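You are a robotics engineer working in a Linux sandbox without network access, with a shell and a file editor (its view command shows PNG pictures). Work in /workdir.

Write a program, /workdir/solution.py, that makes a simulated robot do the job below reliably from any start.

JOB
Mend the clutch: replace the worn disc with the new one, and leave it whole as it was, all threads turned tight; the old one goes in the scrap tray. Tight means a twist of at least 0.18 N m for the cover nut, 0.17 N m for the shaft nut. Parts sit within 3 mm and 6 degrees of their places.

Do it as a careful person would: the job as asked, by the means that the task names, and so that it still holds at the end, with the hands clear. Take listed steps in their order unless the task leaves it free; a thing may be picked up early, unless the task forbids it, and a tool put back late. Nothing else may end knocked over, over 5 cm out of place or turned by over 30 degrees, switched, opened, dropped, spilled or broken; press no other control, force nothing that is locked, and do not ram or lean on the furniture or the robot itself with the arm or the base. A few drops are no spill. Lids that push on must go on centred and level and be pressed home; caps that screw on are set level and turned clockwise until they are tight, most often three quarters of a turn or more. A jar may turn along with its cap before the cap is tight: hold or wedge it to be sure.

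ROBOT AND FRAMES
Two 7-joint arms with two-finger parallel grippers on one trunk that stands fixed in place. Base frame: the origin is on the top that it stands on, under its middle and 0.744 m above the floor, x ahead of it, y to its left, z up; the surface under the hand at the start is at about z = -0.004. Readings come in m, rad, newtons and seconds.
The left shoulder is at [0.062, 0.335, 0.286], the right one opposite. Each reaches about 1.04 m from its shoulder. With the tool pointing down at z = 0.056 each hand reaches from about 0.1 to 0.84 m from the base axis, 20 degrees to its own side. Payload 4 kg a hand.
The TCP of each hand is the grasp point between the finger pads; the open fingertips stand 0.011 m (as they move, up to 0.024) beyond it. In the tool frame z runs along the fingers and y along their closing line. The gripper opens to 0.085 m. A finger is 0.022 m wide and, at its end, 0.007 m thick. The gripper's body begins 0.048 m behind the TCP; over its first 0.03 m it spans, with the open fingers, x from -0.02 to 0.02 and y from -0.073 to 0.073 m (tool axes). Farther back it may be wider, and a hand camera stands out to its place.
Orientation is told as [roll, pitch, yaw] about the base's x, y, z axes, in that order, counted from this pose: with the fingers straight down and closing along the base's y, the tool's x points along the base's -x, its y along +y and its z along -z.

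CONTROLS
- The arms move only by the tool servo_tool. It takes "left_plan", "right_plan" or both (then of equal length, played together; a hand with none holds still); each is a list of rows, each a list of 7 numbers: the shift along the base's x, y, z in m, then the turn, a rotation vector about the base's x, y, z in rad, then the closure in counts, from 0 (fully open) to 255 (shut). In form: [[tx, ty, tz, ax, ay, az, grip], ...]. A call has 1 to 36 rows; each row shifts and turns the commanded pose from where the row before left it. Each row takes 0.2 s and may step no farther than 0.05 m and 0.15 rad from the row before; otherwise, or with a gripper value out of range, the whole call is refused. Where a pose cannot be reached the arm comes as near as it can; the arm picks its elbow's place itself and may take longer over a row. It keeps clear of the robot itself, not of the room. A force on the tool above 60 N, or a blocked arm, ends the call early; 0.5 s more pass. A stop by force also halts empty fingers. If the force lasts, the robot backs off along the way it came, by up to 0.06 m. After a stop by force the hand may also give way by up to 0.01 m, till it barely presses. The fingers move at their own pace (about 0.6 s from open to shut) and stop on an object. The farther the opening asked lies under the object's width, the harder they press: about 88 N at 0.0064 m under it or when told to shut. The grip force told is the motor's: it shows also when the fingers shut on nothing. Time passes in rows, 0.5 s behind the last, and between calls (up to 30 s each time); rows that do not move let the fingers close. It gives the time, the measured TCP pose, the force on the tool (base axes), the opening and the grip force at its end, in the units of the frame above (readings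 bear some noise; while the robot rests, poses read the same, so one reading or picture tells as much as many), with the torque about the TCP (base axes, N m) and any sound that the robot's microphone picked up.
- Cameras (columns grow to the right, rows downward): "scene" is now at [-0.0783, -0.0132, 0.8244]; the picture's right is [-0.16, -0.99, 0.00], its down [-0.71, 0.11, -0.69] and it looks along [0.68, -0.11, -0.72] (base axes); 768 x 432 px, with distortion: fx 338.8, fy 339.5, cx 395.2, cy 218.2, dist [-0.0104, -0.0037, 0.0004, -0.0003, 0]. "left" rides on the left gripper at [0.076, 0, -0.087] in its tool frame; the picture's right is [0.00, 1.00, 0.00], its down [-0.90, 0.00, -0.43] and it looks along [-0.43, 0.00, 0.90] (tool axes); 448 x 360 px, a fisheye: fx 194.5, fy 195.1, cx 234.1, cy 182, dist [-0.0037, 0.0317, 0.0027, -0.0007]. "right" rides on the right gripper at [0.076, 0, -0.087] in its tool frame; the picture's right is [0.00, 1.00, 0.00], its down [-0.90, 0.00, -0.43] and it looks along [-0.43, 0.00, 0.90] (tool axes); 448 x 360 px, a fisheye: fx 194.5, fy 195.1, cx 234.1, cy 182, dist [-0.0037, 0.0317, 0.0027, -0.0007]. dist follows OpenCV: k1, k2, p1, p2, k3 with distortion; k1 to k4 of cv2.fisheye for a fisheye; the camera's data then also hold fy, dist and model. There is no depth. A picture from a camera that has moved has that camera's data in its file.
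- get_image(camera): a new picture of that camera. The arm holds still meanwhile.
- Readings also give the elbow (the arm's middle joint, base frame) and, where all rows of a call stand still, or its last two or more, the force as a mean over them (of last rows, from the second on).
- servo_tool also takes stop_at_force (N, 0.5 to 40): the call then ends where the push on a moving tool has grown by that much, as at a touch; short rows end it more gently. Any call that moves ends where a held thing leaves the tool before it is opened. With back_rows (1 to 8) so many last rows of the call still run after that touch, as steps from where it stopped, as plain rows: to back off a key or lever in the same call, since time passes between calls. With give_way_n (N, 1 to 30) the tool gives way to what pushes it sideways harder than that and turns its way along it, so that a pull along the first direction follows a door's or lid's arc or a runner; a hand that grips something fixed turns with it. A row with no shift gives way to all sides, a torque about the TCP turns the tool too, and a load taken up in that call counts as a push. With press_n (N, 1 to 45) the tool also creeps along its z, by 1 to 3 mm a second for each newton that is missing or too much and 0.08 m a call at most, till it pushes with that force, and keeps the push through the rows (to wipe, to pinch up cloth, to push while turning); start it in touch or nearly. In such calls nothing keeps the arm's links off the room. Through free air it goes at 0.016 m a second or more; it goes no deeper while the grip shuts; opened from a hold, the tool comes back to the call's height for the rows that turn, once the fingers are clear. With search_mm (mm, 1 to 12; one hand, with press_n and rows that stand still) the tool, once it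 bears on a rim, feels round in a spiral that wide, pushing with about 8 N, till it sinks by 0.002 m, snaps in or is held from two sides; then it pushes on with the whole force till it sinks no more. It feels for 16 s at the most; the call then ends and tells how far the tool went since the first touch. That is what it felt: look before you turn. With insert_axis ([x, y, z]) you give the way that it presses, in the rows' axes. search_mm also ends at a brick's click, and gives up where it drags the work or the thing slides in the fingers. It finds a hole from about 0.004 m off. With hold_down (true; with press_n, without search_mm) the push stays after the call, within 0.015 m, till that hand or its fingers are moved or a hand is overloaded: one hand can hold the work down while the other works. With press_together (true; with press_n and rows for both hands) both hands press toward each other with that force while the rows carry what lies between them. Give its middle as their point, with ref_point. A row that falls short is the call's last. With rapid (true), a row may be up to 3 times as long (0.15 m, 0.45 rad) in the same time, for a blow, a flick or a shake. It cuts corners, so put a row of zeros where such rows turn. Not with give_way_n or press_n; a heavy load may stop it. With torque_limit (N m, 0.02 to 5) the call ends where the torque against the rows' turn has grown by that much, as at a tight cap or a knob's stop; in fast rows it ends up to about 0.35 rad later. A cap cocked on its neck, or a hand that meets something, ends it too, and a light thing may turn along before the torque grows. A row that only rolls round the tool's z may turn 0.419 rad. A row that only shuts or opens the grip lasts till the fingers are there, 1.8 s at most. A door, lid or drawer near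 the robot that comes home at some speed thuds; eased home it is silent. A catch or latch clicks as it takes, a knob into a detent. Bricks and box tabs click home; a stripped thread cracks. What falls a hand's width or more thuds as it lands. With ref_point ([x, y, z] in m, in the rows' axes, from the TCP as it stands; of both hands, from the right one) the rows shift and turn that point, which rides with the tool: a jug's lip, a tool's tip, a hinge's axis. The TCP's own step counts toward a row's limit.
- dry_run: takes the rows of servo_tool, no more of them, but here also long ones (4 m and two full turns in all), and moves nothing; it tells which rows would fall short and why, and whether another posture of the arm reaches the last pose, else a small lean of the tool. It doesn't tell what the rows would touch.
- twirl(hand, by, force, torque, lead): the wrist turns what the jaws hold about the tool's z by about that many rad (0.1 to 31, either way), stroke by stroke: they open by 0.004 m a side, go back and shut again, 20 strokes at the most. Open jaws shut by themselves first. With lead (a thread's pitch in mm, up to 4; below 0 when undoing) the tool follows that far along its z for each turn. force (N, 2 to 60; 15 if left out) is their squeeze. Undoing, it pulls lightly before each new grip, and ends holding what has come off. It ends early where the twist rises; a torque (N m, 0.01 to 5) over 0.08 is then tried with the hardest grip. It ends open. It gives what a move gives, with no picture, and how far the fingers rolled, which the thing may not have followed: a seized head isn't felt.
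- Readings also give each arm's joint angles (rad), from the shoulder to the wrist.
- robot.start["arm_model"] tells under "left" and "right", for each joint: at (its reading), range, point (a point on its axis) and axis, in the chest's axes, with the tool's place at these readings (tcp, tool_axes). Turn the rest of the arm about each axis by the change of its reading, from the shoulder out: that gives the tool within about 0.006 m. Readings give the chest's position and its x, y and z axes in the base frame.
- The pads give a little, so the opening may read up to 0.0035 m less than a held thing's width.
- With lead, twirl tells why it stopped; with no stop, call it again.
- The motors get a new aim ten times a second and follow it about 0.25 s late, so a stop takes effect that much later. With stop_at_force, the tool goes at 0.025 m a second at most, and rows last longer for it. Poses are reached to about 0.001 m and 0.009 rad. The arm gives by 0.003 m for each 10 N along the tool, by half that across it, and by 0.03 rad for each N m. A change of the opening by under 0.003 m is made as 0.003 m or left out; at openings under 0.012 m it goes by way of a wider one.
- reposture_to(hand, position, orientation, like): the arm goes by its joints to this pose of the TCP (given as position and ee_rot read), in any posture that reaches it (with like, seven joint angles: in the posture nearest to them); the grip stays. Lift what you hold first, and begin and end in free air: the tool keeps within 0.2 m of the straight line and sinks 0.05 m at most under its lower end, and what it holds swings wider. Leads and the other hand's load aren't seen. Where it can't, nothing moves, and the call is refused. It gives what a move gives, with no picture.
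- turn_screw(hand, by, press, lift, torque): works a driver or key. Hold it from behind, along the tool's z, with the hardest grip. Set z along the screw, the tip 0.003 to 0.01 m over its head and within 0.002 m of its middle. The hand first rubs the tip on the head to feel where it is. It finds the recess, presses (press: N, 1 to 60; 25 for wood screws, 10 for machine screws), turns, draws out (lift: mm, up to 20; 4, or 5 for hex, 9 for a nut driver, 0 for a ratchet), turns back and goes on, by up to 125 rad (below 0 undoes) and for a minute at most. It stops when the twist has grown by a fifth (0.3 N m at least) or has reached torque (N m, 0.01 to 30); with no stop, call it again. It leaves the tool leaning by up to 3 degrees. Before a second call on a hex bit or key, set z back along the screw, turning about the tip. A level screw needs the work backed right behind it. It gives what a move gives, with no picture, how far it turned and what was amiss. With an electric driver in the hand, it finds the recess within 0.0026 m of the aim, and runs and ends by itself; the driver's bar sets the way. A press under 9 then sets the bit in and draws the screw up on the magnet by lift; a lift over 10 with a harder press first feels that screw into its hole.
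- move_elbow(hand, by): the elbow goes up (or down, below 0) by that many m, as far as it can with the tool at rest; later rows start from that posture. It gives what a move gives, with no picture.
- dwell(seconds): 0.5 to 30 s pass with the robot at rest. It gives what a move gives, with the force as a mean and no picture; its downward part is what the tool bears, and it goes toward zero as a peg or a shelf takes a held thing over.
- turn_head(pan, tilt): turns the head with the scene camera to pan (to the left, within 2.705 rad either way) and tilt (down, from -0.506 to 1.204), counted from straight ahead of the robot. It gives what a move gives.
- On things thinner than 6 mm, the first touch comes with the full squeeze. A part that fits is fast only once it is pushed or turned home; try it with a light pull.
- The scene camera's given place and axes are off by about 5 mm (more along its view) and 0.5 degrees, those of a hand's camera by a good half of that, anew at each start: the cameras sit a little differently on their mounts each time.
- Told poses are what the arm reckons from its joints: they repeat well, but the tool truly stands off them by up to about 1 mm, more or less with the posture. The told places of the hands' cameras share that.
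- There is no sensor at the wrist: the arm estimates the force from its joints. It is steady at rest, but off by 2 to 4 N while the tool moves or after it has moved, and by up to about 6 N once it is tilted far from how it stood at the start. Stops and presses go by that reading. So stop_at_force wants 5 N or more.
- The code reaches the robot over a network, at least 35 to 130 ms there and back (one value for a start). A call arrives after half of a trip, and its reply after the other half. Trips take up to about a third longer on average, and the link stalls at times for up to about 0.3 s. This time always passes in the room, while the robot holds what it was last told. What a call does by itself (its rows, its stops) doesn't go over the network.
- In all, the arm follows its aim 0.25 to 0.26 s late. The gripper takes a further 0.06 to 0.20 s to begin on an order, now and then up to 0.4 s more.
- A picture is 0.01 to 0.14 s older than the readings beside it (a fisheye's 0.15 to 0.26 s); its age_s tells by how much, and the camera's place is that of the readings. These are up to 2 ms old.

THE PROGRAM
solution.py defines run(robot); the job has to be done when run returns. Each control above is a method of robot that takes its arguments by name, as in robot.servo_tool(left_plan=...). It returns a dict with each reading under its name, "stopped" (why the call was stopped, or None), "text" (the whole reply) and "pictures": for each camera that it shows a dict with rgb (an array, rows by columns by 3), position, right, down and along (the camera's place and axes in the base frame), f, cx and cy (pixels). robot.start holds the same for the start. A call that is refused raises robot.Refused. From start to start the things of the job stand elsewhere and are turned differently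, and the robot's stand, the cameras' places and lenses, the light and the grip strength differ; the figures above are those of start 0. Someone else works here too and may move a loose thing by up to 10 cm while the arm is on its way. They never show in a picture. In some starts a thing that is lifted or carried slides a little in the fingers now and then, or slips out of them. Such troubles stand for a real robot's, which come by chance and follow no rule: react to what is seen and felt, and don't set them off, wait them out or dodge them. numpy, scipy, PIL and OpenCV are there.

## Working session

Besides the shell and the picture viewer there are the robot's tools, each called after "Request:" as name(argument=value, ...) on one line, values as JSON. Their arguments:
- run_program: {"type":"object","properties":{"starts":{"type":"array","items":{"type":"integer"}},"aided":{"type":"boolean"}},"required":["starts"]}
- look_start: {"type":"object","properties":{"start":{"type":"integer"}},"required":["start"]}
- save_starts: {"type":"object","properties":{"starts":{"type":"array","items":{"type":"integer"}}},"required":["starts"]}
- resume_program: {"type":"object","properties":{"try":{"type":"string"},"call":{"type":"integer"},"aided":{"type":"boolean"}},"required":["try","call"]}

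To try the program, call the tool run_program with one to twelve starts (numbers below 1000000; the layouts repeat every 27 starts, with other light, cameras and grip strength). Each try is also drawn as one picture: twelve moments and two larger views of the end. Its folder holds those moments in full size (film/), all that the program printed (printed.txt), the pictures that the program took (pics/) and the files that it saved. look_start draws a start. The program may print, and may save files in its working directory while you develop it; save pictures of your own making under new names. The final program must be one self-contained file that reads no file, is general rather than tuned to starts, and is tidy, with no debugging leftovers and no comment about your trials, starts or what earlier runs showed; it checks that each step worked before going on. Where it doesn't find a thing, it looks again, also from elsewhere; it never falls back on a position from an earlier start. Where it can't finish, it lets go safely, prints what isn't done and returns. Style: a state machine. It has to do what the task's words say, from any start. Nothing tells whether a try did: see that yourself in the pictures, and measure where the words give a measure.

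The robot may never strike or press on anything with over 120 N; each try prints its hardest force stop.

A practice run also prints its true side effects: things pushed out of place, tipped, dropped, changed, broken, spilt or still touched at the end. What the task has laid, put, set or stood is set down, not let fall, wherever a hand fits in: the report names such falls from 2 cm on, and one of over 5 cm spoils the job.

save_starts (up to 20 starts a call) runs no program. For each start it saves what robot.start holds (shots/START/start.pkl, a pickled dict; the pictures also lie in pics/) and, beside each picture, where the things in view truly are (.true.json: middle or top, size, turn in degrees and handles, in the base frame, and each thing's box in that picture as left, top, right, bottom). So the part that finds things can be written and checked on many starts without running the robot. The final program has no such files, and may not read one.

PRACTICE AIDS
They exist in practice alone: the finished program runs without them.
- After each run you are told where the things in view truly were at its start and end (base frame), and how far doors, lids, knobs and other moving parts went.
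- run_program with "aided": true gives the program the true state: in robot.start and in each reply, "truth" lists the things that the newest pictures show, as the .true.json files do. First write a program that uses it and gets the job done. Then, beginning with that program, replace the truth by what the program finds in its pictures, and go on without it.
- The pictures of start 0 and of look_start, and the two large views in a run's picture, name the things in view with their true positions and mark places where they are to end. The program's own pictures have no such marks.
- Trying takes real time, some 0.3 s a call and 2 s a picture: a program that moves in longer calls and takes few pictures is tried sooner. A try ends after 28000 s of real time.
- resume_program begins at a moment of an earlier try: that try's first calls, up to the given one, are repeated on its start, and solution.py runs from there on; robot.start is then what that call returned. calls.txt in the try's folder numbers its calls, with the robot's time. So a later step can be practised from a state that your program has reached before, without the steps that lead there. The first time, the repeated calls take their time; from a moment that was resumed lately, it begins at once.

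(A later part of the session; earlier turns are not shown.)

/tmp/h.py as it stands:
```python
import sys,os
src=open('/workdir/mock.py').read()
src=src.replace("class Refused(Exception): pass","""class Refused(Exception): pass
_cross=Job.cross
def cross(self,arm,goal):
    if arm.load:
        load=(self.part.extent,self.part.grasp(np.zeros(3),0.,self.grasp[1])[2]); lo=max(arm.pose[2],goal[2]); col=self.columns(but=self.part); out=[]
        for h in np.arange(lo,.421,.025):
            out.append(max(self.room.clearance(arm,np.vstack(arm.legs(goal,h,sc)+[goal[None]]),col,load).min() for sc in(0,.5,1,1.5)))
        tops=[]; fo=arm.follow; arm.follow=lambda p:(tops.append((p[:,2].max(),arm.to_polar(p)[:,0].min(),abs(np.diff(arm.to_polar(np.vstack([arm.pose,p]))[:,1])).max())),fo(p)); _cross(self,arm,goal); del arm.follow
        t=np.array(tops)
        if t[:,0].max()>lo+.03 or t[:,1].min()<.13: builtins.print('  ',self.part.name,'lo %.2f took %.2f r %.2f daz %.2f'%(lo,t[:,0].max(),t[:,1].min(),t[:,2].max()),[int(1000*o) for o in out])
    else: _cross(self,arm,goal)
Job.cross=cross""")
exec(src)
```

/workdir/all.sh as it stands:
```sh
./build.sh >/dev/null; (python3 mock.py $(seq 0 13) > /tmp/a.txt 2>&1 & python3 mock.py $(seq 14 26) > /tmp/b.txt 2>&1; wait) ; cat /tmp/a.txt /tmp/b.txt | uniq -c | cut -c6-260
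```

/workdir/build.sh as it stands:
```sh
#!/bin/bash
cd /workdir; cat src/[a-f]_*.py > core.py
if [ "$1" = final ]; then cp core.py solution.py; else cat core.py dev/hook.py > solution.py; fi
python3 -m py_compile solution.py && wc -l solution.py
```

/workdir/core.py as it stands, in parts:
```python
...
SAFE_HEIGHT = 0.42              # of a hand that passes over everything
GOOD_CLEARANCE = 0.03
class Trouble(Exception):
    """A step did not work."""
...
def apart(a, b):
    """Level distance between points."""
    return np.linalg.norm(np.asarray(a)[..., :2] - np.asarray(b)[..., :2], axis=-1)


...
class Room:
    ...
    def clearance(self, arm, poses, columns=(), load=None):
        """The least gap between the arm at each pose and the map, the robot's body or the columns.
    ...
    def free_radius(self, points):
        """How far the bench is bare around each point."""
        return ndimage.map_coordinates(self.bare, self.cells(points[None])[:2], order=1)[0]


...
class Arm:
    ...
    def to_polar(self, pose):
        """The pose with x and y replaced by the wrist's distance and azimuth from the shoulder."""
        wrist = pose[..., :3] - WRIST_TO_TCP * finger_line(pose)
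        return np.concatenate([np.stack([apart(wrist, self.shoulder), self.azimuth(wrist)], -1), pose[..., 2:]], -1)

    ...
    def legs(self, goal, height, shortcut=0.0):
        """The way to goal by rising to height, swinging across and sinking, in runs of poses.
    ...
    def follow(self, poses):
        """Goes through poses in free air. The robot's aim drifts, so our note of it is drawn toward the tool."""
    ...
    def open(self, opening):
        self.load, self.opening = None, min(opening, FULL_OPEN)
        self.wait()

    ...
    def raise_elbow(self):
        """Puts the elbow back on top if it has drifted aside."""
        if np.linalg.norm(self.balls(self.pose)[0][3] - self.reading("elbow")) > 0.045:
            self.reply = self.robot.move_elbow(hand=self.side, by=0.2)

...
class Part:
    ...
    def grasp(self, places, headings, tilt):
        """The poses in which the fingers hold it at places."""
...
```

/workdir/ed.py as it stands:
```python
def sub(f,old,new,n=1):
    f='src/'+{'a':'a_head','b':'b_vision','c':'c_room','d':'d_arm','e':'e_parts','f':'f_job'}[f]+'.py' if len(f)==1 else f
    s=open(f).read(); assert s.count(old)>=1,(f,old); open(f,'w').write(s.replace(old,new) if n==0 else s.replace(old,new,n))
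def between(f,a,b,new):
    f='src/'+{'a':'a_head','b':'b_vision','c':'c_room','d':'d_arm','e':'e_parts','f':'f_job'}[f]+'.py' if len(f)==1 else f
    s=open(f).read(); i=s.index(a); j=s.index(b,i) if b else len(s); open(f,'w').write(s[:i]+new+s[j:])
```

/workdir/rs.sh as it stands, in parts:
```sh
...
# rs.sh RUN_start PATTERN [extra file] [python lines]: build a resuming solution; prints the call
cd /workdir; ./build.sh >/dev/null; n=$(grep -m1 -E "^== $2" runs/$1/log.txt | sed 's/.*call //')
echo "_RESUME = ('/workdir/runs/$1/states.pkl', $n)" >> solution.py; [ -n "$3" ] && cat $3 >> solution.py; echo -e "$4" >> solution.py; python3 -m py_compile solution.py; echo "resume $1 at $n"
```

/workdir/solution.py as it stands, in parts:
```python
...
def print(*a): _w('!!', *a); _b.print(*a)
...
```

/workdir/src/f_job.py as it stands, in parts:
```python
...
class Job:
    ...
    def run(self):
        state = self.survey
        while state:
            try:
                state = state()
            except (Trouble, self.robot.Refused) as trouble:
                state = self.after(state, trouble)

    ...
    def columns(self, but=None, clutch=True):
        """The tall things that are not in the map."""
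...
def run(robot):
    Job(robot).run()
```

```bash
cd /workdir && python3 - <<'E'
exec(open('/workdir/ed.py').read())
between('f','    def cross(self, arm, goal):','\n\ndef run(robot):','''    def cross(self, arm, goal):
        """Goes to a pose by the best of some ways."""
        lowest = max(arm.pose[2], goal[2])
        ways = [arm.legs(goal, height, shortcut)
                for height in np.arange(lowest, max(lowest, SAFE_HEIGHT) + 0.001, 0.025)
                for shortcut in ((0.0, 0.5, 1.0, 1.5) if arm.load else (0.0,))]
        costs = [self.way_cost(arm, np.vstack([*legs, goal])) for legs in ways]
        if min(costs) == np.inf:
            raise Trouble("there is no way for the arm")
        for leg in ways[np.argmin(costs)]:
            arm.follow(leg)
            arm.raise_elbow()

    def way_cost(self, arm, poses):
        """A good way is low and keeps clear of things. A load goes over bare bench, the wrist not over the shoulder."""
        cost, load = 0.004 * poses[:, 2].max(), None
        if arm.load:
            load = (self.part.extent, self.part.grasp(np.zeros(3), 0.0, self.grasp[1])[2])
            over_things = self.room.free_radius(poses[1:, :3]) < 0.02
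            cost = 4 * cost + apart(poses[1:], poses[:-1]) @ (0.001 + 0.01 * over_things)
            cost += (np.maximum(0.16 - arm.to_polar(poses)[:, 0], 0) ** 2).sum()
        room = self.room.clearance(arm, poses, self.columns(but=self.part), load)
        return cost + (np.maximum(GOOD_CLEARANCE - room, 0) ** 2).sum() if room.min() > -0.5 else np.inf
''')
E
./build.sh; python3 /tmp/h.py 21 25 22 | cut -c1-70;  P=1 bash all.sh | grep -v "high 0.00 over 0.00"; bash all.sh | cut -c1-60
```

```text
1753 solution.py
   cover nut lo 0.11 took 0.21 r 0.24 daz 0.15 [-28, -23, -11, 13, 12,
   worn disc lo 0.17 took 0.22 r 0.14 daz 0.25 [-22, -20, 13, 19, 27, 
   new disc lo 0.18 took 0.35 r 0.18 daz 0.19 [-40, -22, -21, -17, 12,
21 left cpu 12 min 50 {} ['worn disL0.5@0.16,-0.07']
   spacer lo 0.18 took 0.23 r 0.34 daz 0.04 [1, 12, 21, 27, 27, 27, 27
   cover nut lo 0.11 took 0.29 r 0.26 daz 0.01 [-28, -27, -13, -13, -1
   cover nut lo 0.11 took 0.26 r 0.22 daz 0.14 [-26, -26, -26, -26, -7
   cover lo 0.21 took 0.39 r 0.20 daz 0.15 [-8, 0, 0, 0, 0, 0, 0, 0, 0
   spring lo 0.18 took 0.35 r 0.27 daz 0.05 [-25, 0, 0, 0, 0, 0, 18, 2
   new disc lo 0.19 took 0.34 r 0.32 daz 0.03 [-12, -12, -12, -12, -8,
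   spring lo 0.18 took 0.33 r 0.27 daz 0.05 [-25, 0, 0, 0, 0, 0, 12, 1
   cover lo 0.22 took 0.39 r 0.20 daz 0.15 [-3, -1, -1, -1, -1, -1, -1
   cover nut lo 0.19 took 0.26 r 0.22 daz 0.14 [-26, -4, 12, 25, 26, 2
   cover nut lo 0.19 took 0.29 r 0.26 daz 0.01 [-11, -11, -11, -11, -1
   spacer lo 0.18 took 0.23 r 0.34 daz 0.04 [2, 12, 12, 12, 12, 12, 12
25 right cpu 8 min 44 {} ['worn disR0.5@0.17,0.07']
   cover nut lo 0.11 took 0.26 r 0.62 daz 0.06 [-33, -27, -15, -4, -4,
   cover nut lo 0.18 took 0.26 r 0.62 daz 0.06 [-4, -4, 0, 16, 16, 16,
22 right cpu 6 min 42 {} ['worn disR0.5@0.78,0.08']
 1 7 carried 8.23 high 0.83 over 0.08 ['new dis', 'cover n']
 1 17 carried 7.61 high 1.16 over 0.48 ['cover n']
 1 20 carried 5.93 high 0.00 over 0.04 []
 1 21 carried 8.50 high 0.57 over 0.43 ['new dis']
 1 25 carried 12.42 high 6.47 over 0.37 ['cover n', 'cover', 'spring', 'new dis']
 1 0 right cpu 8 min 28 {} ['worn disR0.5@0.71,-0.15', 'worn
 1 1 right cpu 10 min 15 {'pick_up new disc': 14} ['worn dis
 1 2 right cpu 17 min 10 {'pick_up new disc': 10} ['worn dis
 1 3 right cpu 10 min 21 {} ['worn disR0.5@0.78,-0.08', 'new
 1 4 right cpu 7 min 20 {} ['worn disR0.5@0.85,-0.05']
 1 5 right cpu 17 min 32 {} ['worn disR0.5@0.85,-0.48', 'wor
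 1 6 right cpu 10 min 31 {} ['worn disR0.5@0.77,-0.00', 'wor
 1 7 left cpu 5 min 39 {} ['worn disL0.5@0.20,-0.01']
 1 8 right cpu 11 min 32 {} ['worn disR0.5@0.79,-0.02', 'wor
 1 10 right cpu 12 min 28 {} ['worn disR0.5@0.79,-0.04', 'wo
 1 11 right cpu 11 min 26 {} ['worn disR0.5@0.80,0.01', 'new
 1 12 right cpu 17 min 17 {} ['worn disR0.5@0.80,-0.02', 'ne
 1 13 right cpu 11 min 28 {} ['worn disR0.5@0.78,-0.10', 'ne
 1 14 right cpu 10 min 42 {} ['worn disR0.5@0.79,-0.04', 'wo
 1 15 right cpu 10 min 11 {'pick_up new disc': 10} ['worn di
 1 16 right cpu 16 min 35 {} ['worn disR0.5@0.87,-0.38', 'wo
 1 17 right cpu 12 min 35 {} ['worn disR0.5@0.74,-0.06']
 1 18 right cpu 10 min 33 {} ['worn disR0.5@0.75,-0.12', 'ne
 1 19 right cpu 12 min 35 {} ['worn disR0.5@0.82,-0.05', 'ne
 1 20 right cpu 3 min 31 {} ['worn disR0.5@0.82,0.02']
 1 21 left cpu 9 min 50 {} ['worn disL0.5@0.16,-0.07']
 1 22 right cpu 4 min 42 {} ['worn disR0.5@0.78,0.08']
 1 23 right cpu 11 min 18 {} ['worn disR0.5@0.80,0.00', 'new
 1 24 right cpu 4 min 36 {} ['worn disR0.5@0.74,0.16']
 1 25 right cpu 5 min 44 {} ['worn disR0.5@0.17,0.07']
 1 26 right cpu 8 min 21 {} ['worn disR0.5@0.81,-0.00', 'wor
```

```bash
cd /workdir && ./build.sh && awk 'length>120' core.py
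```

```text
1753 solution.py
```

Request:
run_program(starts=[189,190,191,196,198,204,206,210,214,223,237,241])

```text
start 189: the program ran to its end; ended at 1768 s after 964 calls; force stops 0; side effects: none; picture: runs/043_start189/film.png
truly, at the start (base frame, m): new disc middle [0.768, -0.04, 0.006], turned -172.0 degrees; clutch cover middle [0.646, -0.316, 0.064], turned 88.0 degrees; belt pulley middle [0.646, -0.316, 0.106], turned 88.0 degrees; cover nut middle [0.643, -0.39, 0.057], turned -117.0 degrees; cover nut middle [0.649, -0.242, 0.057], turned -55.0 degrees; shaft nut middle [0.646, -0.316, 0.123], turned 55.0 degrees; leaflet middle [0.519, 0.059, 0.135], turned -92.0 degrees; leaflet middle [0.43, -0.377, 0.135], turned 88.0 degrees; scrap tray middle [0.769, 0.137, 0.007], turned 82.0 degrees; felt washer middle [0.282, 0.136, 0.015], turned -92.0 degrees; tension nut middle [0.265, -0.259, 0.013], turned -92.0 degrees; tension nut middle [0.262, -0.316, 0.013], turned -92.0 degrees; felt washer middle [0.284, 0.194, 0.015], turned -92.0 degrees; tension nut middle [0.26, -0.372, 0.013], turned -92.0 degrees; beehive spring middle [0.208, -0.257, 0.015], turned -92.0 degrees; beehive spring middle [0.206, -0.313, 0.015], turned -92.0 degrees
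truly, at the end (base frame, m): new disc middle [0.647, -0.316, 0.04], turned 166.0 degrees; clutch cover middle [0.646, -0.316, 0.064], turned 87.0 degrees; spacer collar middle [0.646, -0.316, 0.092], turned 87.0 degrees; belt pulley middle [0.646, -0.316, 0.106], turned 87.0 degrees; cover nut middle [0.643, -0.39, 0.057], turned -56.0 degrees; cover nut middle [0.649, -0.242, 0.057], turned -11.0 degrees; shaft nut middle [0.646, -0.316, 0.122], turned 64.0 degrees; worn disc middle [0.764, 0.133, 0.01], turned 153.0 degrees; scrap tray top [0.769, 0.137, 0.0], turned 82.0 degrees; leaflet middle [0.365, -0.815, 0.135], turned -92.0 degrees; leaflet middle [0.396, 0.985, 0.135], turned -92.0 degrees; waistband patch middle [0.206, -0.669, 0.014], turned -92.0 degrees; trims board middle [0.141, -0.876, 0.015], turned -92.0 degrees
pick_up worn disc: it slipped out of the fingers
pick_up cover: it slipped out of the fingers
fit cover: it slipped out of the fingers
The new disc is in, the nuts are tight and the worn disc lies in the scrap tray.

start 190: the program ran to its end; ended at 1460 s after 812 calls; force stops 0; side effects: none; picture: runs/043_start190/film.png
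truly, at the start (base frame, m): clutch cover middle [0.703, -0.328, 0.06], turned 95.0 degrees; belt pulley middle [0.703, -0.328, 0.103], turned 95.0 degrees; cover nut middle [0.71, -0.402, 0.053], turned 95.0 degrees; cover nut middle [0.696, -0.254, 0.055], turned -33.0 degrees; shaft nut middle [0.703, -0.328, 0.12], turned 95.0 degrees; leaflet middle [0.497, -0.418, 0.131], turned 95.0 degrees; leaflet middle [0.527, 0.027, 0.131], turned -85.0 degrees; tension nut middle [0.33, -0.379, 0.009], turned -85.0 degrees; tension nut middle [0.324, -0.316, 0.009], turned -85.0 degrees; tension nut middle [0.336, -0.442, 0.009], turned -85.0 degrees; beehive spring middle [0.267, -0.385, 0.01], turned -85.0 degrees; beehive spring middle [0.261, -0.322, 0.01], turned -85.0 degrees; beehive spring middle [0.273, -0.448, 0.01], turned -85.0 degrees; spring board middle [0.267, -0.385, -0.003], turned -85.0 degrees; seat bush middle [0.204, -0.391, 0.006], turned -85.0 degrees; seat bush middle [0.198, -0.328, 0.006], turned -85.0 degrees
truly, at the end (base frame, m): clutch cover middle [0.703, -0.328, 0.06], turned 96.0 degrees; belt pulley middle [0.704, -0.328, 0.103], turned -4.0 degrees; cover nut middle [0.71, -0.402, 0.053], turned 122.0 degrees; cover nut middle [0.696, -0.254, 0.053], turned 2.0 degrees; shaft nut middle [0.703, -0.328, 0.12], turned -68.0 degrees; worn disc middle [0.83, -0.081, 0.006], turned 96.0 degrees; scrap tray top [0.827, -0.071, -0.004], turned 144.0 degrees; leaflet middle [0.28, 0.927, 0.131], turned -85.0 degrees; leaflet middle [0.492, -0.861, 0.131], turned -85.0 degrees; waistband patch middle [0.315, -0.731, 0.013], turned -85.0 degrees; pocket sample middle [0.214, -0.741, 0.013], turned -85.0 degrees; zip sample middle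 [0.253, -0.659, 0.014], turned -85.0 degrees; trims board middle [0.279, -0.951, 0.01], turned -85.0 degrees; sample rest middle [0.255, -0.678, 0.001], turned -85.0 degrees
fit cover: it slipped out of the fingers
fit pulley: it slipped out of the fingers
The new disc is in, the nuts are tight and the worn disc lies in the scrap tray.

start 191: the program ran to its end; ended at 1628 s after 915 calls; force stops 0; side effects: none; picture: runs/043_start191/film.png
truly, at the start (base frame, m): new disc middle [0.969, 0.155, 0.004], turned -82.0 degrees; clutch cover middle [0.658, -0.284, 0.062], turned 85.0 degrees; belt pulley middle [0.658, -0.284, 0.105], turned 85.0 degrees; cover nut middle [0.651, -0.359, 0.056], turned 143.0 degrees; cover nut middle [0.664, -0.209, 0.056], turned -32.0 degrees; shaft nut middle [0.658, -0.284, 0.122], turned -128.0 degrees; leaflet middle [0.457, -0.336, 0.123], turned 82.0 degrees; leaflet middle [0.547, 0.096, 0.123], turned -95.0 degrees; felt washer middle [0.318, 0.177, 0.013], turned -95.0 degrees; tension disc middle [0.255, 0.182, 0.013], turned -95.0 degrees; felt washer middle [0.323, 0.24, 0.013], turned -95.0 degrees; tension nut middle [0.278, -0.268, 0.009], turned -95.0 degrees; tension nut middle [0.273, -0.328, 0.009], turned -95.0 degrees; tension nut middle [0.283, -0.208, 0.009], turned -95.0 degrees; eyelet bar middle [0.319, -0.015, 0.003], turned -95.0 degrees; tension disc middle [0.26, 0.245, 0.013], turned -95.0 degrees
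truly, at the end (base frame, m): new disc middle [0.658, -0.284, 0.038], turned -121.0 degrees; clutch spring middle [0.658, -0.284, 0.056], turned 85.0 degrees; clutch cover middle [0.658, -0.284, 0.062], turned 85.0 degrees; belt pulley middle [0.658, -0.284, 0.105], turned 84.0 degrees; cover nut middle [0.651, -0.359, 0.055], turned -125.0 degrees; cover nut middle [0.664, -0.209, 0.055], turned 164.0 degrees; shaft nut middle [0.658, -0.284, 0.122], turned 17.0 degrees; worn disc middle [0.781, 0.069, 0.008], turned 125.0 degrees; scrap tray top [0.781, 0.068, -0.003], turned 36.0 degrees; leaflet middle [0.355, -0.771, 0.123], turned -95.0 degrees; leaflet middle [0.464, 1.026, 0.123], turned -95.0 degrees; trims board middle [0.129, -0.822, 0.013], turned -95.0 degrees
park new disc: it slipped out of the fingers
park new disc: it touches down too early
pick_up cover: the fingers did not find it
The new disc is in, the nuts are tight and the worn disc lies in the scrap tray.

start 196: the program ran to its end; ended at 1061 s after 701 calls; force stops 0; side effects: none; picture: runs/043_start196/film.png
truly, at the start (base frame, m): new disc middle [0.059, -0.202, 0.009], turned 127.0 degrees; clutch cover middle [0.303, 0.179, 0.071], turned -96.0 degrees; belt pulley middle [0.303, 0.179, 0.117], turned -96.0 degrees; cover nut middle [0.311, 0.259, 0.065], turned -84.0 degrees; cover nut middle [0.295, 0.1, 0.064], turned -96.0 degrees; shaft nut middle [0.303, 0.179, 0.135], turned -96.0 degrees; scrap tray top [0.201, -0.021, 0.002], turned -80.0 degrees; leaflet middle [0.406, -0.203, 0.137], turned 84.0 degrees; leaflet middle [0.522, 0.227, 0.137], turned -96.0 degrees; eyelet bar middle [0.637, -0.096, 0.008], turned 84.0 degrees; scrap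 tray middle [0.201, -0.021, 0.009], turned -80.0 degrees
truly, at the end (base frame, m): new disc middle [0.303, 0.179, 0.045], turned -51.0 degrees; clutch spring middle [0.303, 0.18, 0.065], turned -103.0 degrees; clutch cover middle [0.3, 0.4, 0.023], turned -75.0 degrees; spacer collar middle [0.16, 0.16, 0.004], turned -49.0 degrees; belt pulley middle [0.4, 0.54, 0.007], turned -67.0 degrees; cover nut middle [0.181, -0.14, 0.009], turned -105.0 degrees; cover nut middle [0.181, -0.2, 0.009], turned -94.0 degrees; shaft nut middle [0.161, 0.099, 0.006], turned 41.0 degrees; worn disc middle [0.202, -0.023, 0.013], turned 123.0 degrees; scrap tray top [0.201, -0.021, 0.002], turned -80.0 degrees; square mast middle [0.351, 0.657, 0.114], turned -96.0 degrees; overlock cone middle [0.246, 0.708, 0.049], turned -96.0 degrees; leaflet middle [0.484, -0.694, 0.137], turned -96.0 degrees; cone adapter middle [0.168, 0.836, 0.02], turned -96.0 degrees; overlock cone middle [0.237, 0.618, 0.049], turned -96.0 degrees; thread guide arm middle [0.245, 0.919, 0.009], turned -96.0 degrees
fit spring: it found no way there; nothing moved
park spring: it found no way there; nothing moved
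park spring: it found no way there; nothing moved
park spring: it found no way there; nothing moved
park spring: it found no way there; nothing moved
park spring: it found no way there; nothing moved
park spring: it found no way there; nothing moved
park spring: it found no way there; nothing moved
park spring: it found no way there; nothing moved
park spring: it found no way there; nothing moved
park spring: it found no way there; nothing moved
park spring: it found no way there; nothing moved
park spring: it found no way there; nothing moved
Not done: the spring is not fitted; the cover is not fitted; the cover nut is not fitted; the cover nut is not fitted; the spacer is not fitted; the pulley is not fitted; the shaft nut is not fitted

start 198: the program ran to its end; ended at 1933 s after 1048 calls; force stops 0; side effects: none; picture: runs/043_start198/film.png
truly, at the start (base frame, m): new disc middle [0.805, 0.256, 0.002], turned -118.0 degrees; clutch cover middle [0.677, -0.249, 0.06], turned 92.0 degrees; belt pulley middle [0.677, -0.249, 0.103], turned 92.0 degrees; cover nut middle [0.679, -0.324, 0.053], turned 92.0 degrees; cover nut middle [0.675, -0.174, 0.054], turned -144.0 degrees; shaft nut middle [0.677, -0.249, 0.121], turned -35.0 degrees; scrap tray top [0.828, -0.083, -0.004], turned -152.0 degrees; leaflet middle [0.526, 0.117, 0.131], turned -88.0 degrees; leaflet middle [0.465, -0.325, 0.131], turned 92.0 degrees; tension nut middle [0.293, -0.218, 0.009], turned -88.0 degrees; tension nut middle [0.294, -0.275, 0.009], turned -88.0 degrees; beehive spring middle [0.236, -0.22, 0.01], turned -88.0 degrees; beehive spring middle [0.237, -0.276, 0.01], turned -88.0 degrees; tension nut middle [0.296, -0.332, 0.009], turned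 -88.0 degrees; spring board middle [0.237, -0.276, -0.003], turned -88.0 degrees; beehive spring middle [0.239, -0.333, 0.01], turned -88.0 degrees
truly, at the end (base frame, m): new disc middle [0.677, -0.249, 0.036], turned -102.0 degrees; clutch cover middle [0.677, -0.249, 0.06], turned 92.0 degrees; belt pulley middle [0.677, -0.249, 0.103], turned 91.0 degrees; cover nut middle [0.679, -0.324, 0.053], turned -94.0 degrees; cover nut middle [0.675, -0.174, 0.053], turned 140.0 degrees; shaft nut middle [0.677, -0.249, 0.12], turned -14.0 degrees; worn disc middle [0.829, -0.081, 0.006], turned 100.0 degrees; scrap tray top [0.828, -0.083, -0.004], turned -152.0 degrees; leaflet middle [0.43, -0.766, 0.131], turned -88.0 degrees; leaflet middle [0.34, 1.032, 0.131], turned -88.0 degrees; leaflet middle [0.385, 0.593, 0.131], turned 92.0 degrees; trims board middle [0.211, -0.842, 0.01], turned -88.0 degrees
pick_up new disc: the fingers did not find it
The new disc is in, the nuts are tight and the worn disc lies in the scrap tray.

start 204: the program ran to its end; ended at 1495 s after 806 calls; force stops 0; side effects: none; picture: runs/043_start204/film.png
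truly, at the start (base frame, m): clutch cover middle [0.666, -0.281, 0.071], turned 84.0 degrees; belt pulley middle [0.666, -0.281, 0.117], turned 84.0 degrees; cover nut middle [0.658, -0.361, 0.064], turned 84.0 degrees; cover nut middle [0.673, -0.202, 0.064], turned -45.0 degrees; shaft nut middle [0.666, -0.281, 0.136], turned 156.0 degrees; scrap tray top [0.879, -0.062, 0.003], turned 20.0 degrees; leaflet middle [0.446, -0.33, 0.133], turned 84.0 degrees; leaflet middle [0.561, 0.101, 0.133], turned -96.0 degrees; tension nut middle [0.282, -0.258, 0.014], turned -96.0 degrees; felt washer middle [0.334, 0.185, 0.019], turned -96.0 degrees; tension nut middle [0.276, -0.314, 0.014], turned -96.0 degrees; tension nut middle [0.287, -0.203, 0.014], turned -96.0 degrees; eyelet bar middle [0.331, -0.007, 0.007], turned -96.0 degrees; tension disc middle [0.27, 0.191, 0.018], turned -96.0 degrees; beehive spring middle [0.226, -0.253, 0.015], turned -96.0 degrees; beehive spring middle [0.221, -0.309, 0.015], turned -96.0 degrees
truly, at the end (base frame, m): new disc middle [0.666, -0.282, 0.045], turned -163.0 degrees; clutch cover middle [0.666, -0.282, 0.071], turned 84.0 degrees; belt pulley middle [0.665, -0.282, 0.117], turned 84.0 degrees; cover nut middle [0.658, -0.361, 0.064], turned 174.0 degrees; cover nut middle [0.673, -0.202, 0.064], turned 71.0 degrees; shaft nut middle [0.666, -0.281, 0.135], turned -78.0 degrees; worn disc middle [0.881, -0.058, 0.014], turned 98.0 degrees; scrap tray top [0.879, -0.062, 0.003], turned 20.0 degrees; leaflet middle [0.355, -0.763, 0.133], turned -96.0 degrees; trims board middle [0.129, -0.811, 0.017], turned -96.0 degrees
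The new disc is in, the nuts are tight and the worn disc lies in the scrap tray.

start 206: the program ran to its end; ended at 1630 s after 875 calls; force stops 0; side effects: none; picture: runs/043_start206/film.png
truly, at the start (base frame, m): clutch cover middle [0.703, -0.29, 0.058], turned 96.0 degrees; belt pulley middle [0.703, -0.29, 0.1], turned 96.0 degrees; cover nut middle [0.71, -0.363, 0.052], turned -132.0 degrees; cover nut middle [0.696, -0.216, 0.051], turned 96.0 degrees; shaft nut middle [0.703, -0.29, 0.116], turned 96.0 degrees; leaflet middle [0.526, 0.064, 0.114], turned -84.0 degrees; zip sample middle [0.253, -0.619, 0.012], turned -84.0 degrees; button fly sample middle [0.246, -0.549, 0.01], turned -84.0 degrees; sample rest middle [0.256, -0.641, -0.001], turned -84.0 degrees; pocket sample middle [0.216, -0.714, 0.01], turned -84.0 degrees; waistband patch middle [0.318, -0.704, 0.01], turned -84.0 degrees; scrap tray middle [0.745, -0.051, 0.002], turned -105.0 degrees; felt washer middle [0.282, 0.105, 0.009], turned -84.0 degrees; eyelet bar middle [0.321, -0.087, 0.0], turned -84.0 degrees; felt washer middle [0.276, 0.165, 0.009], turned -84.0 degrees; beehive spring middle [0.273, -0.408, 0.007], turned -84.0 degrees
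truly, at the end (base frame, m): clutch cover middle [0.703, -0.289, 0.058], turned 96.0 degrees; belt pulley middle [0.703, -0.29, 0.1], turned 96.0 degrees; cover nut middle [0.71, -0.363, 0.051], turned 48.0 degrees; cover nut middle [0.696, -0.216, 0.051], turned -89.0 degrees; shaft nut middle [0.703, -0.29, 0.116], turned -27.0 degrees; worn disc middle [0.745, -0.038, 0.005], turned 135.0 degrees; scrap tray top [0.745, -0.047, -0.005], turned -106.0 degrees; leaflet middle [0.275, 0.964, 0.114], turned -84.0 degrees; leaflet middle [0.493, -0.823, 0.114], turned -84.0 degrees; pocket sample middle [0.216, -0.714, 0.01], turned -84.0 degrees; waistband patch middle [0.318, -0.704, 0.01], turned -84.0 degrees; trims board middle [0.281, -0.915, 0.011], turned -84.0 degrees
pick_up cover nut: the fingers did not find it
The new disc is in, the nuts are tight and the worn disc lies in the scrap tray.

start 210: the program ran to its end; ended at 437 s after 290 calls; force stops 0; side effects: none; picture: runs/043_start210/film.png
truly, at the start (base frame, m): new disc middle [0.194, 0.151, 0.009], turned 49.0 degrees; clutch cover middle [0.313, 0.399, 0.067], turned -94.0 degrees; belt pulley middle [0.313, 0.399, 0.11], turned -94.0 degrees; cover nut middle [0.318, 0.473, 0.06], turned -94.0 degrees; cover nut middle [0.308, 0.324, 0.06], turned -94.0 degrees; shaft nut middle [0.313, 0.399, 0.126], turned -94.0 degrees; scrap tray top [0.161, -0.076, 0.003], turned -31.0 degrees; leaflet middle [0.531, 0.454, 0.135], turned -94.0 degrees; leaflet middle [0.428, 0.02, 0.135], turned 86.0 degrees
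truly, at the end (base frame, m): new disc middle [0.194, 0.151, 0.009], turned 49.0 degrees; clutch cover middle [0.313, 0.399, 0.067], turned -94.0 degrees; spacer collar middle [0.24, 0.72, 0.005], turned -174.0 degrees; belt pulley middle [0.36, 0.721, 0.007], turned -171.0 degrees; cover nut middle [0.318, 0.473, 0.06], turned -94.0 degrees; cover nut middle [0.308, 0.324, 0.06], turned -94.0 degrees; shaft nut middle [0.261, 0.6, 0.006], turned -120.0 degrees; scrap tray top [0.161, -0.076, 0.003], turned -31.0 degrees; overlock cone middle [0.143, 0.841, 0.046], turned -94.0 degrees; overlock cone middle [0.15, 0.931, 0.046], turned -94.0 degrees; leaflet middle [0.524, -0.909, 0.135], turned 86.0 degrees
park spacer: it found no way there; nothing moved
park spacer: it found no way there; nothing moved
park spacer: it found no way there; nothing moved
park spacer: it found no way there; nothing moved
park spacer: it found no way there; nothing moved
park spacer: it found no way there; nothing moved
park spacer: it found no way there; nothing moved
park spacer: it found no way there; nothing moved
park spacer: it found no way there; nothing moved
park spacer: it found no way there; nothing moved
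park spacer: it found no way there; nothing moved
park spacer: it found no way there; nothing moved
park spacer: it found no way there; nothing moved
Not done: the spacer is not fitted; the worn disc is not scrapped; the new disc is not fitted; the pulley is not fitted; the shaft nut is not fitted

start 214: the program ran to its end; ended at 1784 s after 950 calls; force stops 0; side effects: none; picture: runs/043_start214/film.png
truly, at the start (base frame, m): new disc middle [0.197, -0.173, 0.011], turned -34.0 degrees; clutch cover middle [0.262, 0.259, 0.072], turned -84.0 degrees; belt pulley middle [0.262, 0.259, 0.117], turned -84.0 degrees; cover nut middle [0.255, 0.338, 0.065], turned -84.0 degrees; cover nut middle [0.27, 0.181, 0.065], turned -84.0 degrees; shaft nut middle [0.262, 0.259, 0.137], turned 83.0 degrees; scrap tray top [0.175, 0.076, 0.004], turned -161.0 degrees; leaflet middle [0.44, -0.095, 0.136], turned 96.0 degrees; leaflet middle [0.472, 0.793, 0.136], turned 96.0 degrees; leaflet middle [0.468, 0.35, 0.136], turned -84.0 degrees; scrap tray middle [0.175, 0.076, 0.011], turned -161.0 degrees; square mast middle [0.215, 0.737, 0.115], turned -84.0 degrees; eyelet bar middle [0.645, 0.056, 0.01], turned 96.0 degrees; waistband patch middle [0.652, 0.666, 0.019], turned 96.0 degrees; mast block middle [0.215, 0.737, 0.014], turned -84.0 degrees; zip sample middle [0.712, 0.592, 0.021], turned 96.0 degrees
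truly, at the end (base frame, m): new disc middle [0.262, 0.26, 0.046], turned 112.0 degrees; clutch cover middle [0.263, 0.259, 0.072], turned -84.0 degrees; belt pulley middle [0.262, 0.26, 0.117], turned -84.0 degrees; cover nut middle [0.255, 0.338, 0.065], turned 70.0 degrees; cover nut middle [0.27, 0.181, 0.065], turned -20.0 degrees; shaft nut middle [0.262, 0.259, 0.135], turned -64.0 degrees; worn disc middle [0.174, 0.079, 0.015], turned -81.0 degrees; scrap tray top [0.175, 0.076, 0.004], turned -161.0 degrees; square mast middle [0.215, 0.737, 0.115], turned -84.0 degrees; leaflet middle [0.472, 0.793, 0.136], turned 96.0 degrees; mast block middle [0.215, 0.737, 0.014], turned -84.0 degrees; overlock cone middle [0.101, 0.766, 0.046], turned -84.0 degrees; overlock cone middle [0.11, 0.676, 0.046], turned -84.0 degrees
The new disc is in, the nuts are tight and the worn disc lies in the scrap tray.

start 223: the program ran to its end; ended at 2028 s after 1275 calls; force stops 0; side effects: none; picture: runs/043_start223/film.png
truly, at the start (base frame, m): new disc middle [0.059, -0.202, 0.009], turned 127.0 degrees; clutch cover middle [0.303, 0.179, 0.071], turned -96.0 degrees; belt pulley middle [0.303, 0.179, 0.117], turned -96.0 degrees; cover nut middle [0.311, 0.259, 0.065], turned -84.0 degrees; cover nut middle [0.295, 0.1, 0.064], turned -96.0 degrees; shaft nut middle [0.303, 0.179, 0.135], turned -96.0 degrees; scrap tray top [0.201, -0.021, 0.002], turned -80.0 degrees; leaflet middle [0.406, -0.203, 0.137], turned 84.0 degrees; leaflet middle [0.522, 0.227, 0.137], turned -96.0 degrees; scrap tray middle [0.201, -0.021, 0.009], turned -80.0 degrees; square mast middle [0.351, 0.657, 0.114], turned -96.0 degrees; eyelet bar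 middle [0.637, -0.096, 0.008], turned 84.0 degrees
truly, at the end (base frame, m): clutch cover middle [0.303, 0.179, 0.071], turned -96.0 degrees; belt pulley middle [0.303, 0.179, 0.117], turned -100.0 degrees; cover nut middle [0.311, 0.259, 0.064], turned -119.0 degrees; cover nut middle [0.295, 0.1, 0.064], turned -38.0 degrees; shaft nut middle [0.303, 0.179, 0.135], turned -21.0 degrees; worn disc middle [0.201, -0.021, 0.013], turned -87.0 degrees; scrap tray top [0.201, -0.021, 0.002], turned -80.0 degrees; square mast middle [0.351, 0.657, 0.114], turned -96.0 degrees; overlock cone middle [0.246, 0.708, 0.049], turned -96.0 degrees; overlock cone middle [0.156, 0.717, 0.049], turned -96.0 degrees; leaflet middle [0.484, -0.694, 0.137], turned -96.0 degrees; cone adapter middle [0.168, 0.836, 0.02], turned -96.0 degrees; overlock cone middle [0.237, 0.618, 0.049], turned -96.0 degrees; thread guide arm middle [0.245, 0.919, 0.009], turned -96.0 degrees; thread stand base middle [0.377, 0.905, 0.042], turned -96.0 degrees; mast block middle [0.351, 0.657, 0.013], turned -96.0 degrees
park pulley: the left arm could not go on
park pulley: it touches down too early
pick_up cover nut: the fingers did not find it
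The new disc is in, the nuts are tight and the worn disc lies in the scrap tray.

start 237: the program ran to its end; ended at 909 s after 613 calls; force stops 0; side effects: none; picture: runs/043_start237/film.png
truly, at the start (base frame, m): new disc middle [0.194, 0.151, 0.009], turned 49.0 degrees; clutch cover middle [0.313, 0.399, 0.067], turned -94.0 degrees; belt pulley middle [0.313, 0.399, 0.11], turned -94.0 degrees; cover nut middle [0.318, 0.473, 0.06], turned -94.0 degrees; cover nut middle [0.308, 0.324, 0.06], turned -94.0 degrees; shaft nut middle [0.313, 0.399, 0.126], turned -94.0 degrees; scrap tray top [0.161, -0.076, 0.003], turned -31.0 degrees; leaflet middle [0.428, 0.02, 0.135], turned 86.0 degrees; leaflet middle [0.531, 0.454, 0.135], turned -94.0 degrees; scrap tray middle [0.161, -0.076, 0.01], turned -31.0 degrees; eyelet bar middle [0.655, 0.134, 0.008], turned 86.0 degrees
truly, at the end (base frame, m): new disc middle [0.194, 0.151, 0.009], turned 49.0 degrees; clutch cover middle [0.3, 0.6, 0.022], turned -42.0 degrees; spacer collar middle [0.26, 0.721, 0.005], turned 29.0 degrees; belt pulley middle [0.36, 0.74, 0.007], turned 5.0 degrees; cover nut middle [0.12, 0.68, 0.009], turned -120.0 degrees; worn disc middle [0.158, -0.077, 0.013], turned -125.0 degrees; scrap tray top [0.162, -0.076, 0.003], turned -31.0 degrees; overlock cone middle [0.143, 0.841, 0.046], turned -94.0 degrees; overlock cone middle [0.15, 0.931, 0.046], turned -94.0 degrees; leaflet middle [0.524, -0.909, 0.135], turned 86.0 degrees
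scrap worn disc: it found no way there; nothing moved
park worn disc: it found no way there; nothing moved
park worn disc: it found no way there; nothing moved
park worn disc: it found no way there; nothing moved
park worn disc: it found no way there; nothing moved
park worn disc: it found no way there; nothing moved
park worn disc: it found no way there; nothing moved
park worn disc: it found no way there; nothing moved
park worn disc: it found no way there; nothing moved
park worn disc: it found no way there; nothing moved
park worn disc: it found no way there; nothing moved
park worn disc: it found no way there; nothing moved
park worn disc: it found no way there; nothing moved
Not done: the worn disc is not scrapped; the new disc is not fitted; the spring is not fitted; the cover is not fitted; the cover nut is not fitted; the cover nut is not fitted; the spacer is not fitted; the pulley is not fitted; the shaft nut is not fitted

start 241: the program ran to its end; ended at 876 s after 499 calls; force stops 0; side effects: none; picture: runs/043_start241/film.png
truly, at the start (base frame, m): new disc middle [0.197, -0.173, 0.011], turned -34.0 degrees; clutch cover middle [0.262, 0.259, 0.072], turned -84.0 degrees; belt pulley middle [0.262, 0.259, 0.117], turned -84.0 degrees; cover nut middle [0.255, 0.338, 0.065], turned -84.0 degrees; cover nut middle [0.27, 0.181, 0.065], turned -84.0 degrees; shaft nut middle [0.262, 0.259, 0.137], turned 83.0 degrees; scrap tray top [0.175, 0.076, 0.004], turned -161.0 degrees; leaflet middle [0.44, -0.095, 0.136], turned 96.0 degrees; leaflet middle [0.468, 0.35, 0.136], turned -84.0 degrees; scrap tray middle [0.175, 0.076, 0.011], turned -161.0 degrees; square mast middle [0.215, 0.737, 0.115], turned -84.0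 degrees; leaflet middle [0.472, 0.793, 0.136], turned 96.0 degrees; eyelet bar middle [0.645, 0.056, 0.01], turned 96.0 degrees; mast block middle [0.215, 0.737, 0.014], turned -84.0 degrees; overlock cone middle [0.11, 0.676, 0.046], turned -84.0 degrees; waistband patch middle [0.652, 0.666, 0.019], turned 96.0 degrees
truly, at the end (base frame, m): new disc middle [0.197, -0.173, 0.011], turned -34.0 degrees; clutch spring middle [0.262, 0.259, 0.066], turned -84.0 degrees; clutch cover middle [0.4, -0.56, 0.025], turned -139.0 degrees; spacer collar middle [0.12, 0.18, 0.006], turned -57.0 degrees; belt pulley middle [0.241, 0.439, 0.009], turned -78.0 degrees; cover nut middle [0.14, -0.08, 0.01], turned -123.0 degrees; cover nut middle [0.28, -0.46, 0.01], turned 33.0 degrees; shaft nut middle [0.2, -0.059, 0.008], turned -49.0 degrees; worn disc middle [0.262, 0.259, 0.046], turned -84.0 degrees; scrap tray top [0.175, 0.076, 0.004], turned -161.0 degrees; square mast middle [0.215, 0.737, 0.115], turned -84.0 degrees; leaflet middle [0.472, 0.793, 0.136], turned 96.0 degrees; overlock cone middle [0.101, 0.766, 0.046], turned -84.0 degrees; mast block middle [0.215, 0.737, 0.014], turned -84.0 degrees; overlock cone middle [0.11, 0.676, 0.046], turned -84.0 degrees
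park cover: it found no way there; nothing moved
park cover: it found no way there; nothing moved
park cover: it found no way there; nothing moved
park cover: it found no way there; nothing moved
park cover: it found no way there; nothing moved
park cover: it found no way there; nothing moved
park cover: it found no way there; nothing moved
park cover: it found no way there; nothing moved
park cover: it found no way there; nothing moved
park cover: it found no way there; nothing moved
park cover: it found no way there; nothing moved
park cover: it found no way there; nothing moved
park cover: it found no way there; nothing moved
Not done: the cover is not fitted; the worn disc is not scrapped; the new disc is not fitted; the cover nut is not fitted; the cover nut is not fitted; the spacer is not fitted; the pulley is not fitted; the shaft nut is not fitted
```

```bash
cd /workdir && cp solution_041.py solution.py; cat > jq.py <<'E'
"""joint angles around a call: jq.py RUN_start FROM TO"""
import pickle,sys,numpy as np
np.set_printoptions(suppress=True,linewidth=200,precision=2)
st,rec=pickle.load(open(f'runs/{sys.argv[1]}/rec.pkl','rb'))
for i in range(int(sys.argv[2]),min(int(sys.argv[3]),len(rec))+1):
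    n,k,o=rec[i-1]
    h='left' if 'left_plan' in k else 'right' if 'right_plan' in k else k.get('hand')
    if h: print(i,n[:5],len(k.get(h+'_plan',[])),np.array(o[h+'_position']),'q',np.array(o[h+'_joint angles']),'e',np.array(o[h+'_elbow']),(o['stopped'] or '')[:60])
E
for s in 196 210 237 241; do n=$(grep -m1 REFUSED runs/043_start$s/log.txt | sed 's/#//;s/ .*//'); echo $s $n; grep -m1 REFUSED runs/043_start$s/log.txt; python3 jq.py 043_start$s $((n-7)) $((n-1)); done
```

```text
196 656
#656 REFUSED reposture_to it found no way there; nothing moved
649 servo 2 [0.13 0.2  0.05] q [ 0.49  0.61 -0.21  2.46 -0.2   0.51  2.84] e [0.27 0.22 0.63] 
650 servo 5 [0.13 0.2  0.21] q [ 0.29  0.11 -0.39  2.26 -0.18  1.21  2.75] e [0.1  0.32 0.7 ] 
651 servo 32 [0.3  0.17 0.21] q [-1.02 -0.76 -1.39  2.18 -0.41  0.93 -0.92] e [-0.1   0.08  0.58] 
652 move_ 0 [0.3  0.17 0.21] q [-1.74 -0.16 -2.68  2.19  0.5   0.93 -2.01] e [0.05 0.26 0.7 ] 
653 servo 2 [0.3  0.17 0.18] q [-1.73 -0.22 -2.65  2.24  0.5   0.83 -2.03] e [0.06 0.23 0.7 ] 
654 move_ 0 [0.3  0.17 0.18] q [-1.73 -0.22 -2.65  2.24  0.5   0.83 -2.03] e [0.06 0.23 0.7 ] 
655 servo 6 [0.3  0.17 0.42] q [-1.5   0.07 -2.56  1.66  0.49  1.65 -1.78] e [0.04 0.36 0.71] 
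210 246
#246 REFUSED reposture_to it found no way there; nothing moved
239 servo 10 [0.32 0.39 0.17] q [-0.27  0.23 -0.39  2.2   0.43  0.94 -2.4 ] e [0.15 0.36 0.7 ] 
240 servo 4 [0.31 0.39 0.32] q [-0.32 -0.01 -0.37  1.88  0.27  1.42 -2.1 ] e [0.05 0.33 0.71] 
241 servo 11 [0.24 0.72 0.32] q [ 0.79 -0.7   1.34  1.77  0.72  1.26 -0.14] e [-0.12  0.53  0.61] 
242 move_ 0 [0.24 0.72 0.32] q [ 0.81 -0.23  1.93  1.77  0.07  1.03  0.51] e [0.01 0.4  0.7 ] 
243 servo 6 [0.24 0.72 0.08] q [ 1.34 -0.58  2.51  2.17  0.53  0.28  0.18] e [0.02 0.56 0.64] 
244 move_ 0 [0.24 0.72 0.08] q [ 1.64 -0.51  2.94  2.16 -0.37  0.27  1.06] e [0.09 0.53 0.65] 
245 servo 9 [0.24 0.72 0.42] q [ 1.29 -0.08  2.58  1.47 -0.14  1.37  0.69] e [0.07 0.37 0.7 ] 
237 567
#567 REFUSED reposture_to it found no way there; nothing moved
560 servo 22 [0.31 0.41 0.17] q [-1.14  0.2  -0.35  2.3  -0.51  0.86  2.23] e [0.09 0.41 0.7 ] 
561 servo 2 [0.31 0.41 0.22] q [-1.15  0.08 -0.33  2.2  -0.48  1.06  2.16] e [0.07 0.36 0.7 ] 
562 servo 13 [ 0.16 -0.07  0.22] q [-0.85 -0.63 -1.44  2.16 -1.19  1.12  1.56] e [-0.11  0.15  0.62] 
563 move_ 0 [ 0.16 -0.07  0.22] q [-1.13 -0.19 -2.12  2.16 -0.78  0.61  1.16] e [0.01 0.26 0.7 ] 
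564 servo 4 [ 0.16 -0.07  0.09] q [-1.45 -0.56 -2.36  2.37 -1.73  0.63  2.15] e [0.02 0.1  0.64] 
565 move_ 0 [ 0.16 -0.07  0.09] q [-1.67 -0.49 -2.67  2.37 -1.8   0.46  2.24] e [0.06 0.13 0.66] 
566 servo 9 [ 0.16 -0.07  0.42] q [-0.72  0.14 -2.03  1.66 -0.02  1.1   0.33] e [0.09 0.38 0.7 ] 
241 455
#455 REFUSED reposture_to it found no way there; nothing moved
448 servo 21 [0.26 0.26 0.21] q [ 1.36  0.84  0.32  0.89 -0.24  1.44 -1.01] e [ 0.13 -0.02  0.56] 
449 servo 6 [0.25 0.23 0.39] q [ 1.3   0.79  0.31  0.41 -0.24  1.95 -1.07] e [ 0.14 -0.04  0.58] 
450 servo 27 [ 0.4  -0.56  0.39] q [ 1.67 -0.64  1.49  1.37  0.66  1.78 -0.89] e [ 0.09 -0.57  0.63] 
451 move_ 0 [ 0.4  -0.56  0.39] q [ 1.88 -0.29  2.28  1.36  0.23  1.58 -0.43] e [ 0.11 -0.44  0.69] 
452 servo 7 [ 0.4  -0.56  0.12] q [ 2.01 -0.58  2.46  1.93  0.49  0.8  -0.67] e [ 0.17 -0.53  0.64] 
453 move_ 0 [ 0.4  -0.56  0.12] q [ 2.31 -0.5   2.9   1.92  0.17  0.74 -0.35] e [ 0.21 -0.46  0.66] 
454 servo 8 [ 0.4  -0.56  0.42] q [ 2.06 -0.26  2.54  1.24  0.14  1.69 -0.34] e [ 0.12 -0.41  0.69] 
```

```bash
cd /workdir && for d in runs/0{31,35,36,39,40,41,43}_start*; do s=${d##*start}; n=$(grep -c reposture $d/calls.txt); l=$((s%27)); if [ $n -gt 2 ] || [ $l = 7 -o $l = 21 -o $l = 25 ]; then echo -n "${d#runs/}(L$l):$n/$(grep -c move_elbow $d/calls.txt)  "; fi; done; echo; python3 - <<'E'
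import pickle
st,rec=pickle.load(open('/workdir/runs/043_start223/rec.pkl','rb'))
m=st['arm_model']
for h in m: print(h,[j['range'] for j in m[h]['joints']] if 'joints' in m[h] else m[h])
E
for s in 223; do grep -n '^!!' runs/043_start$s/log.txt; n=$(grep -n -m1 'could not go on' runs/043_start$s/log.txt | cut -d: -f1); sed -n "$((n-5)),$((n+22))p" runs/043_start$s/log.txt | cut -c1-230; done
```

```text
031_start106(L25):2/26  031_start88(L7):2/29  035_start156(L21):2/35  036_start139(L4):4/19  036_start152(L17):4/31  039_start106(L25):2/72  039_start156(L21):3/46  040_start152(L17):4/31  041_start169(L7):2/38  041_start187(L25):2/41  043_start196(L7):4/32  043_start210(L21):3/16  043_start214(L25):2/38  043_start223(L7):3/39  043_start237(L21):3/21  043_start241(L25):3/30  
left {'at': [1.94552, -0.55205, 1.31214, 1.48702, 0.54524, 1.77605, 2.58885], 'range': [[-3.05433, 3.05433], [-2.19911, 2.19911], [-3.05433, 3.05433], [0.03491, 2.53073], [-3.05433, 3.05433], [-2.04204, 2.04204], [-3.05433, 3.05433]], 'point': [[0.06, 0.33, -0.1283], [0.065, 0.328, 0.0], [0.1113, 0.4284, 0.1792], [0.1482, 0.5268, 0.3615], [0.3185, 0.4154, 0.4075], [0.4066, 0.3608, 0.4292], [0.4068, 0.3607, 0.2617]], 'axis': [[0.0, 0.0, -1.0], [0.9306, -0.366, 0.0], [0.1919, 0.488, 0.8515], [0.5393, 0.6724, -0.507], [0.8331, -0.5137, 0.205], [0.5247, 0.8513, 0.0008], [0.0014, 0.0, -1.0]], 'slides': [False, False, False, False, False, False, False], 'tcp': [0.407, 0.3607, 0.1197], 'tool_axes': [[-1.0, -0.0005, -0.0014], [-0.0005, 1.0, 0.0], [0.0014, 0.0, -1.0]]}
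right {'at': [0.79116, 0.32638, 0.01274, 1.37462, -0.00454, 1.4399, 2.36283], 'range': [[-3.05433, 3.05433], [-2.19911, 2.19911], [-3.05433, 3.05433], [0.03491, 2.53073], [-3.05433, 3.05433], [-2.04204, 2.04204], [-3.05433, 3.05433]], 'point': [[0.06, -0.33, -0.1283], [0.0638, -0.3338, 0.0], [0.1158, -0.2903, 0.1993], [0.1587, -0.2378, 0.3986], [0.3014, -0.0881, 0.3715], [0.376, -0.0142, 0.3577], [0.3759, -0.014, 0.1903]], 'axis': [[0.0, 0.0, 1.0], [-0.7112, 0.703, 0.0], [-0.2254, -0.228, -0.9472], [-0.7026, 0.7115, -0.0041], [-0.7059, -0.6963, 0.1299], [-0.7022, 0.712, 0.0004], [-0.0002, -0.0008, 1.0]], 'slides': [False, False, False, False, False, False, False], 'tcp': [0.376, -0.0139, 0.0482], 'tool_axes': [[-1.0, 0.0002, -0.0002], [0.0002, 1.0, 0.0008], [0.0002, 0.0008, -1.0]]}
203:!! park pulley: the left arm could not go on
219:!! park pulley: it touches down too early
807:!! pick_up cover nut: the fingers did not find it
1521:!! The new disc is in, the nuts are tight and the worn disc lies in the scrap tray.
== park pulley t=306 call 169
#170 l z25.1 > [300.1 178.2 199.9] F-1,1,-2 Tz-0.17 w58.1 g58
#171 l [-177.2 -39.1 -0.2] r-3.76 > [123.1 140.7 199.7] F-0,0,-4 Tz-0.15 w58.1 g58
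#172 l move_elbow> [123.0 140.6 199.5] F-1,1,-2 Tz-0.23 w58.1 g58
#173 l z-120.8 > [122.4 140.7 132.6] F-1,0,0 Tz-0.09 w58.1 g58
!! park pulley: the left arm could not go on
== recover pulley t=320 call 174
#175 l z30.0 > [122.9 140.6 163.2] F-3,0,-2 Tz-0.10 w58.1 g58
#176 l z-0.3 > [122.7 140.4 163.0] F-3,0,-2 Tz-0.09 w58.1 g58
== retake pulley t=321 call 176
  .. parking_spot ('pulley', '[580.0 -140.0]')
== park pulley t=321 call 176
#177 l move_elbow> [122.7 140.2 163.0] F-1,2,-1 Tz0.02 w58.1 g58
#178 l z257.2 > [122.1 141.2 420.7] F-0,1,-3 Tz-0.04 w58.1 g58
#179 l move_elbow> [122.9 140.1 420.2] F-2,0,-1 Tz-0.12 w58.1 g58
#180 l reposture_to> [278.3 818.7 420.0] F0,0,-0 Tz-0.11 w58.1 g58
#181 l [221.1 -899.2 0.0] r-3.20 > [498.4 -81.7 420.2] F-1,-1,-2 Tz-0.14 w58.1 g58
#182 l [82.1 -56.7 -341.3] > [580.7 -137.7 79.3] F-1,2,-1 Tz0.04 w58.1 g58
#183 l move_elbow> [580.7 -138.0 79.3] F-1,-0,-1 Tz-0.02 w58.1 g58
#184 l z-27.3 > [581.1 -137.5 51.5] F-3,-2,1 Tz-0.05 w58.1 g58
#185 l z-40.0 stop_a=6> [580.5 -137.9 33.3] F-1,-2,-1 Tz-0.22 w58.1 g58 stopped in row 6: TOUCH
!! park pulley: it touches down too early
== recover pulley t=350 call 185
#186 l z30.0 > [580.4 -137.9 63.8] F2,1,-2 Tz-0.34 w58.1 g58
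#187 l z-0.3 > [580.6 -137.9 63.7] F2,1,-2 Tz-0.34 w58.1 g58
== retake pulley t=352 call 187
  .. parking_spot ('pulley', '[420.0 560.0]')
== park pulley t=352 call 187
```

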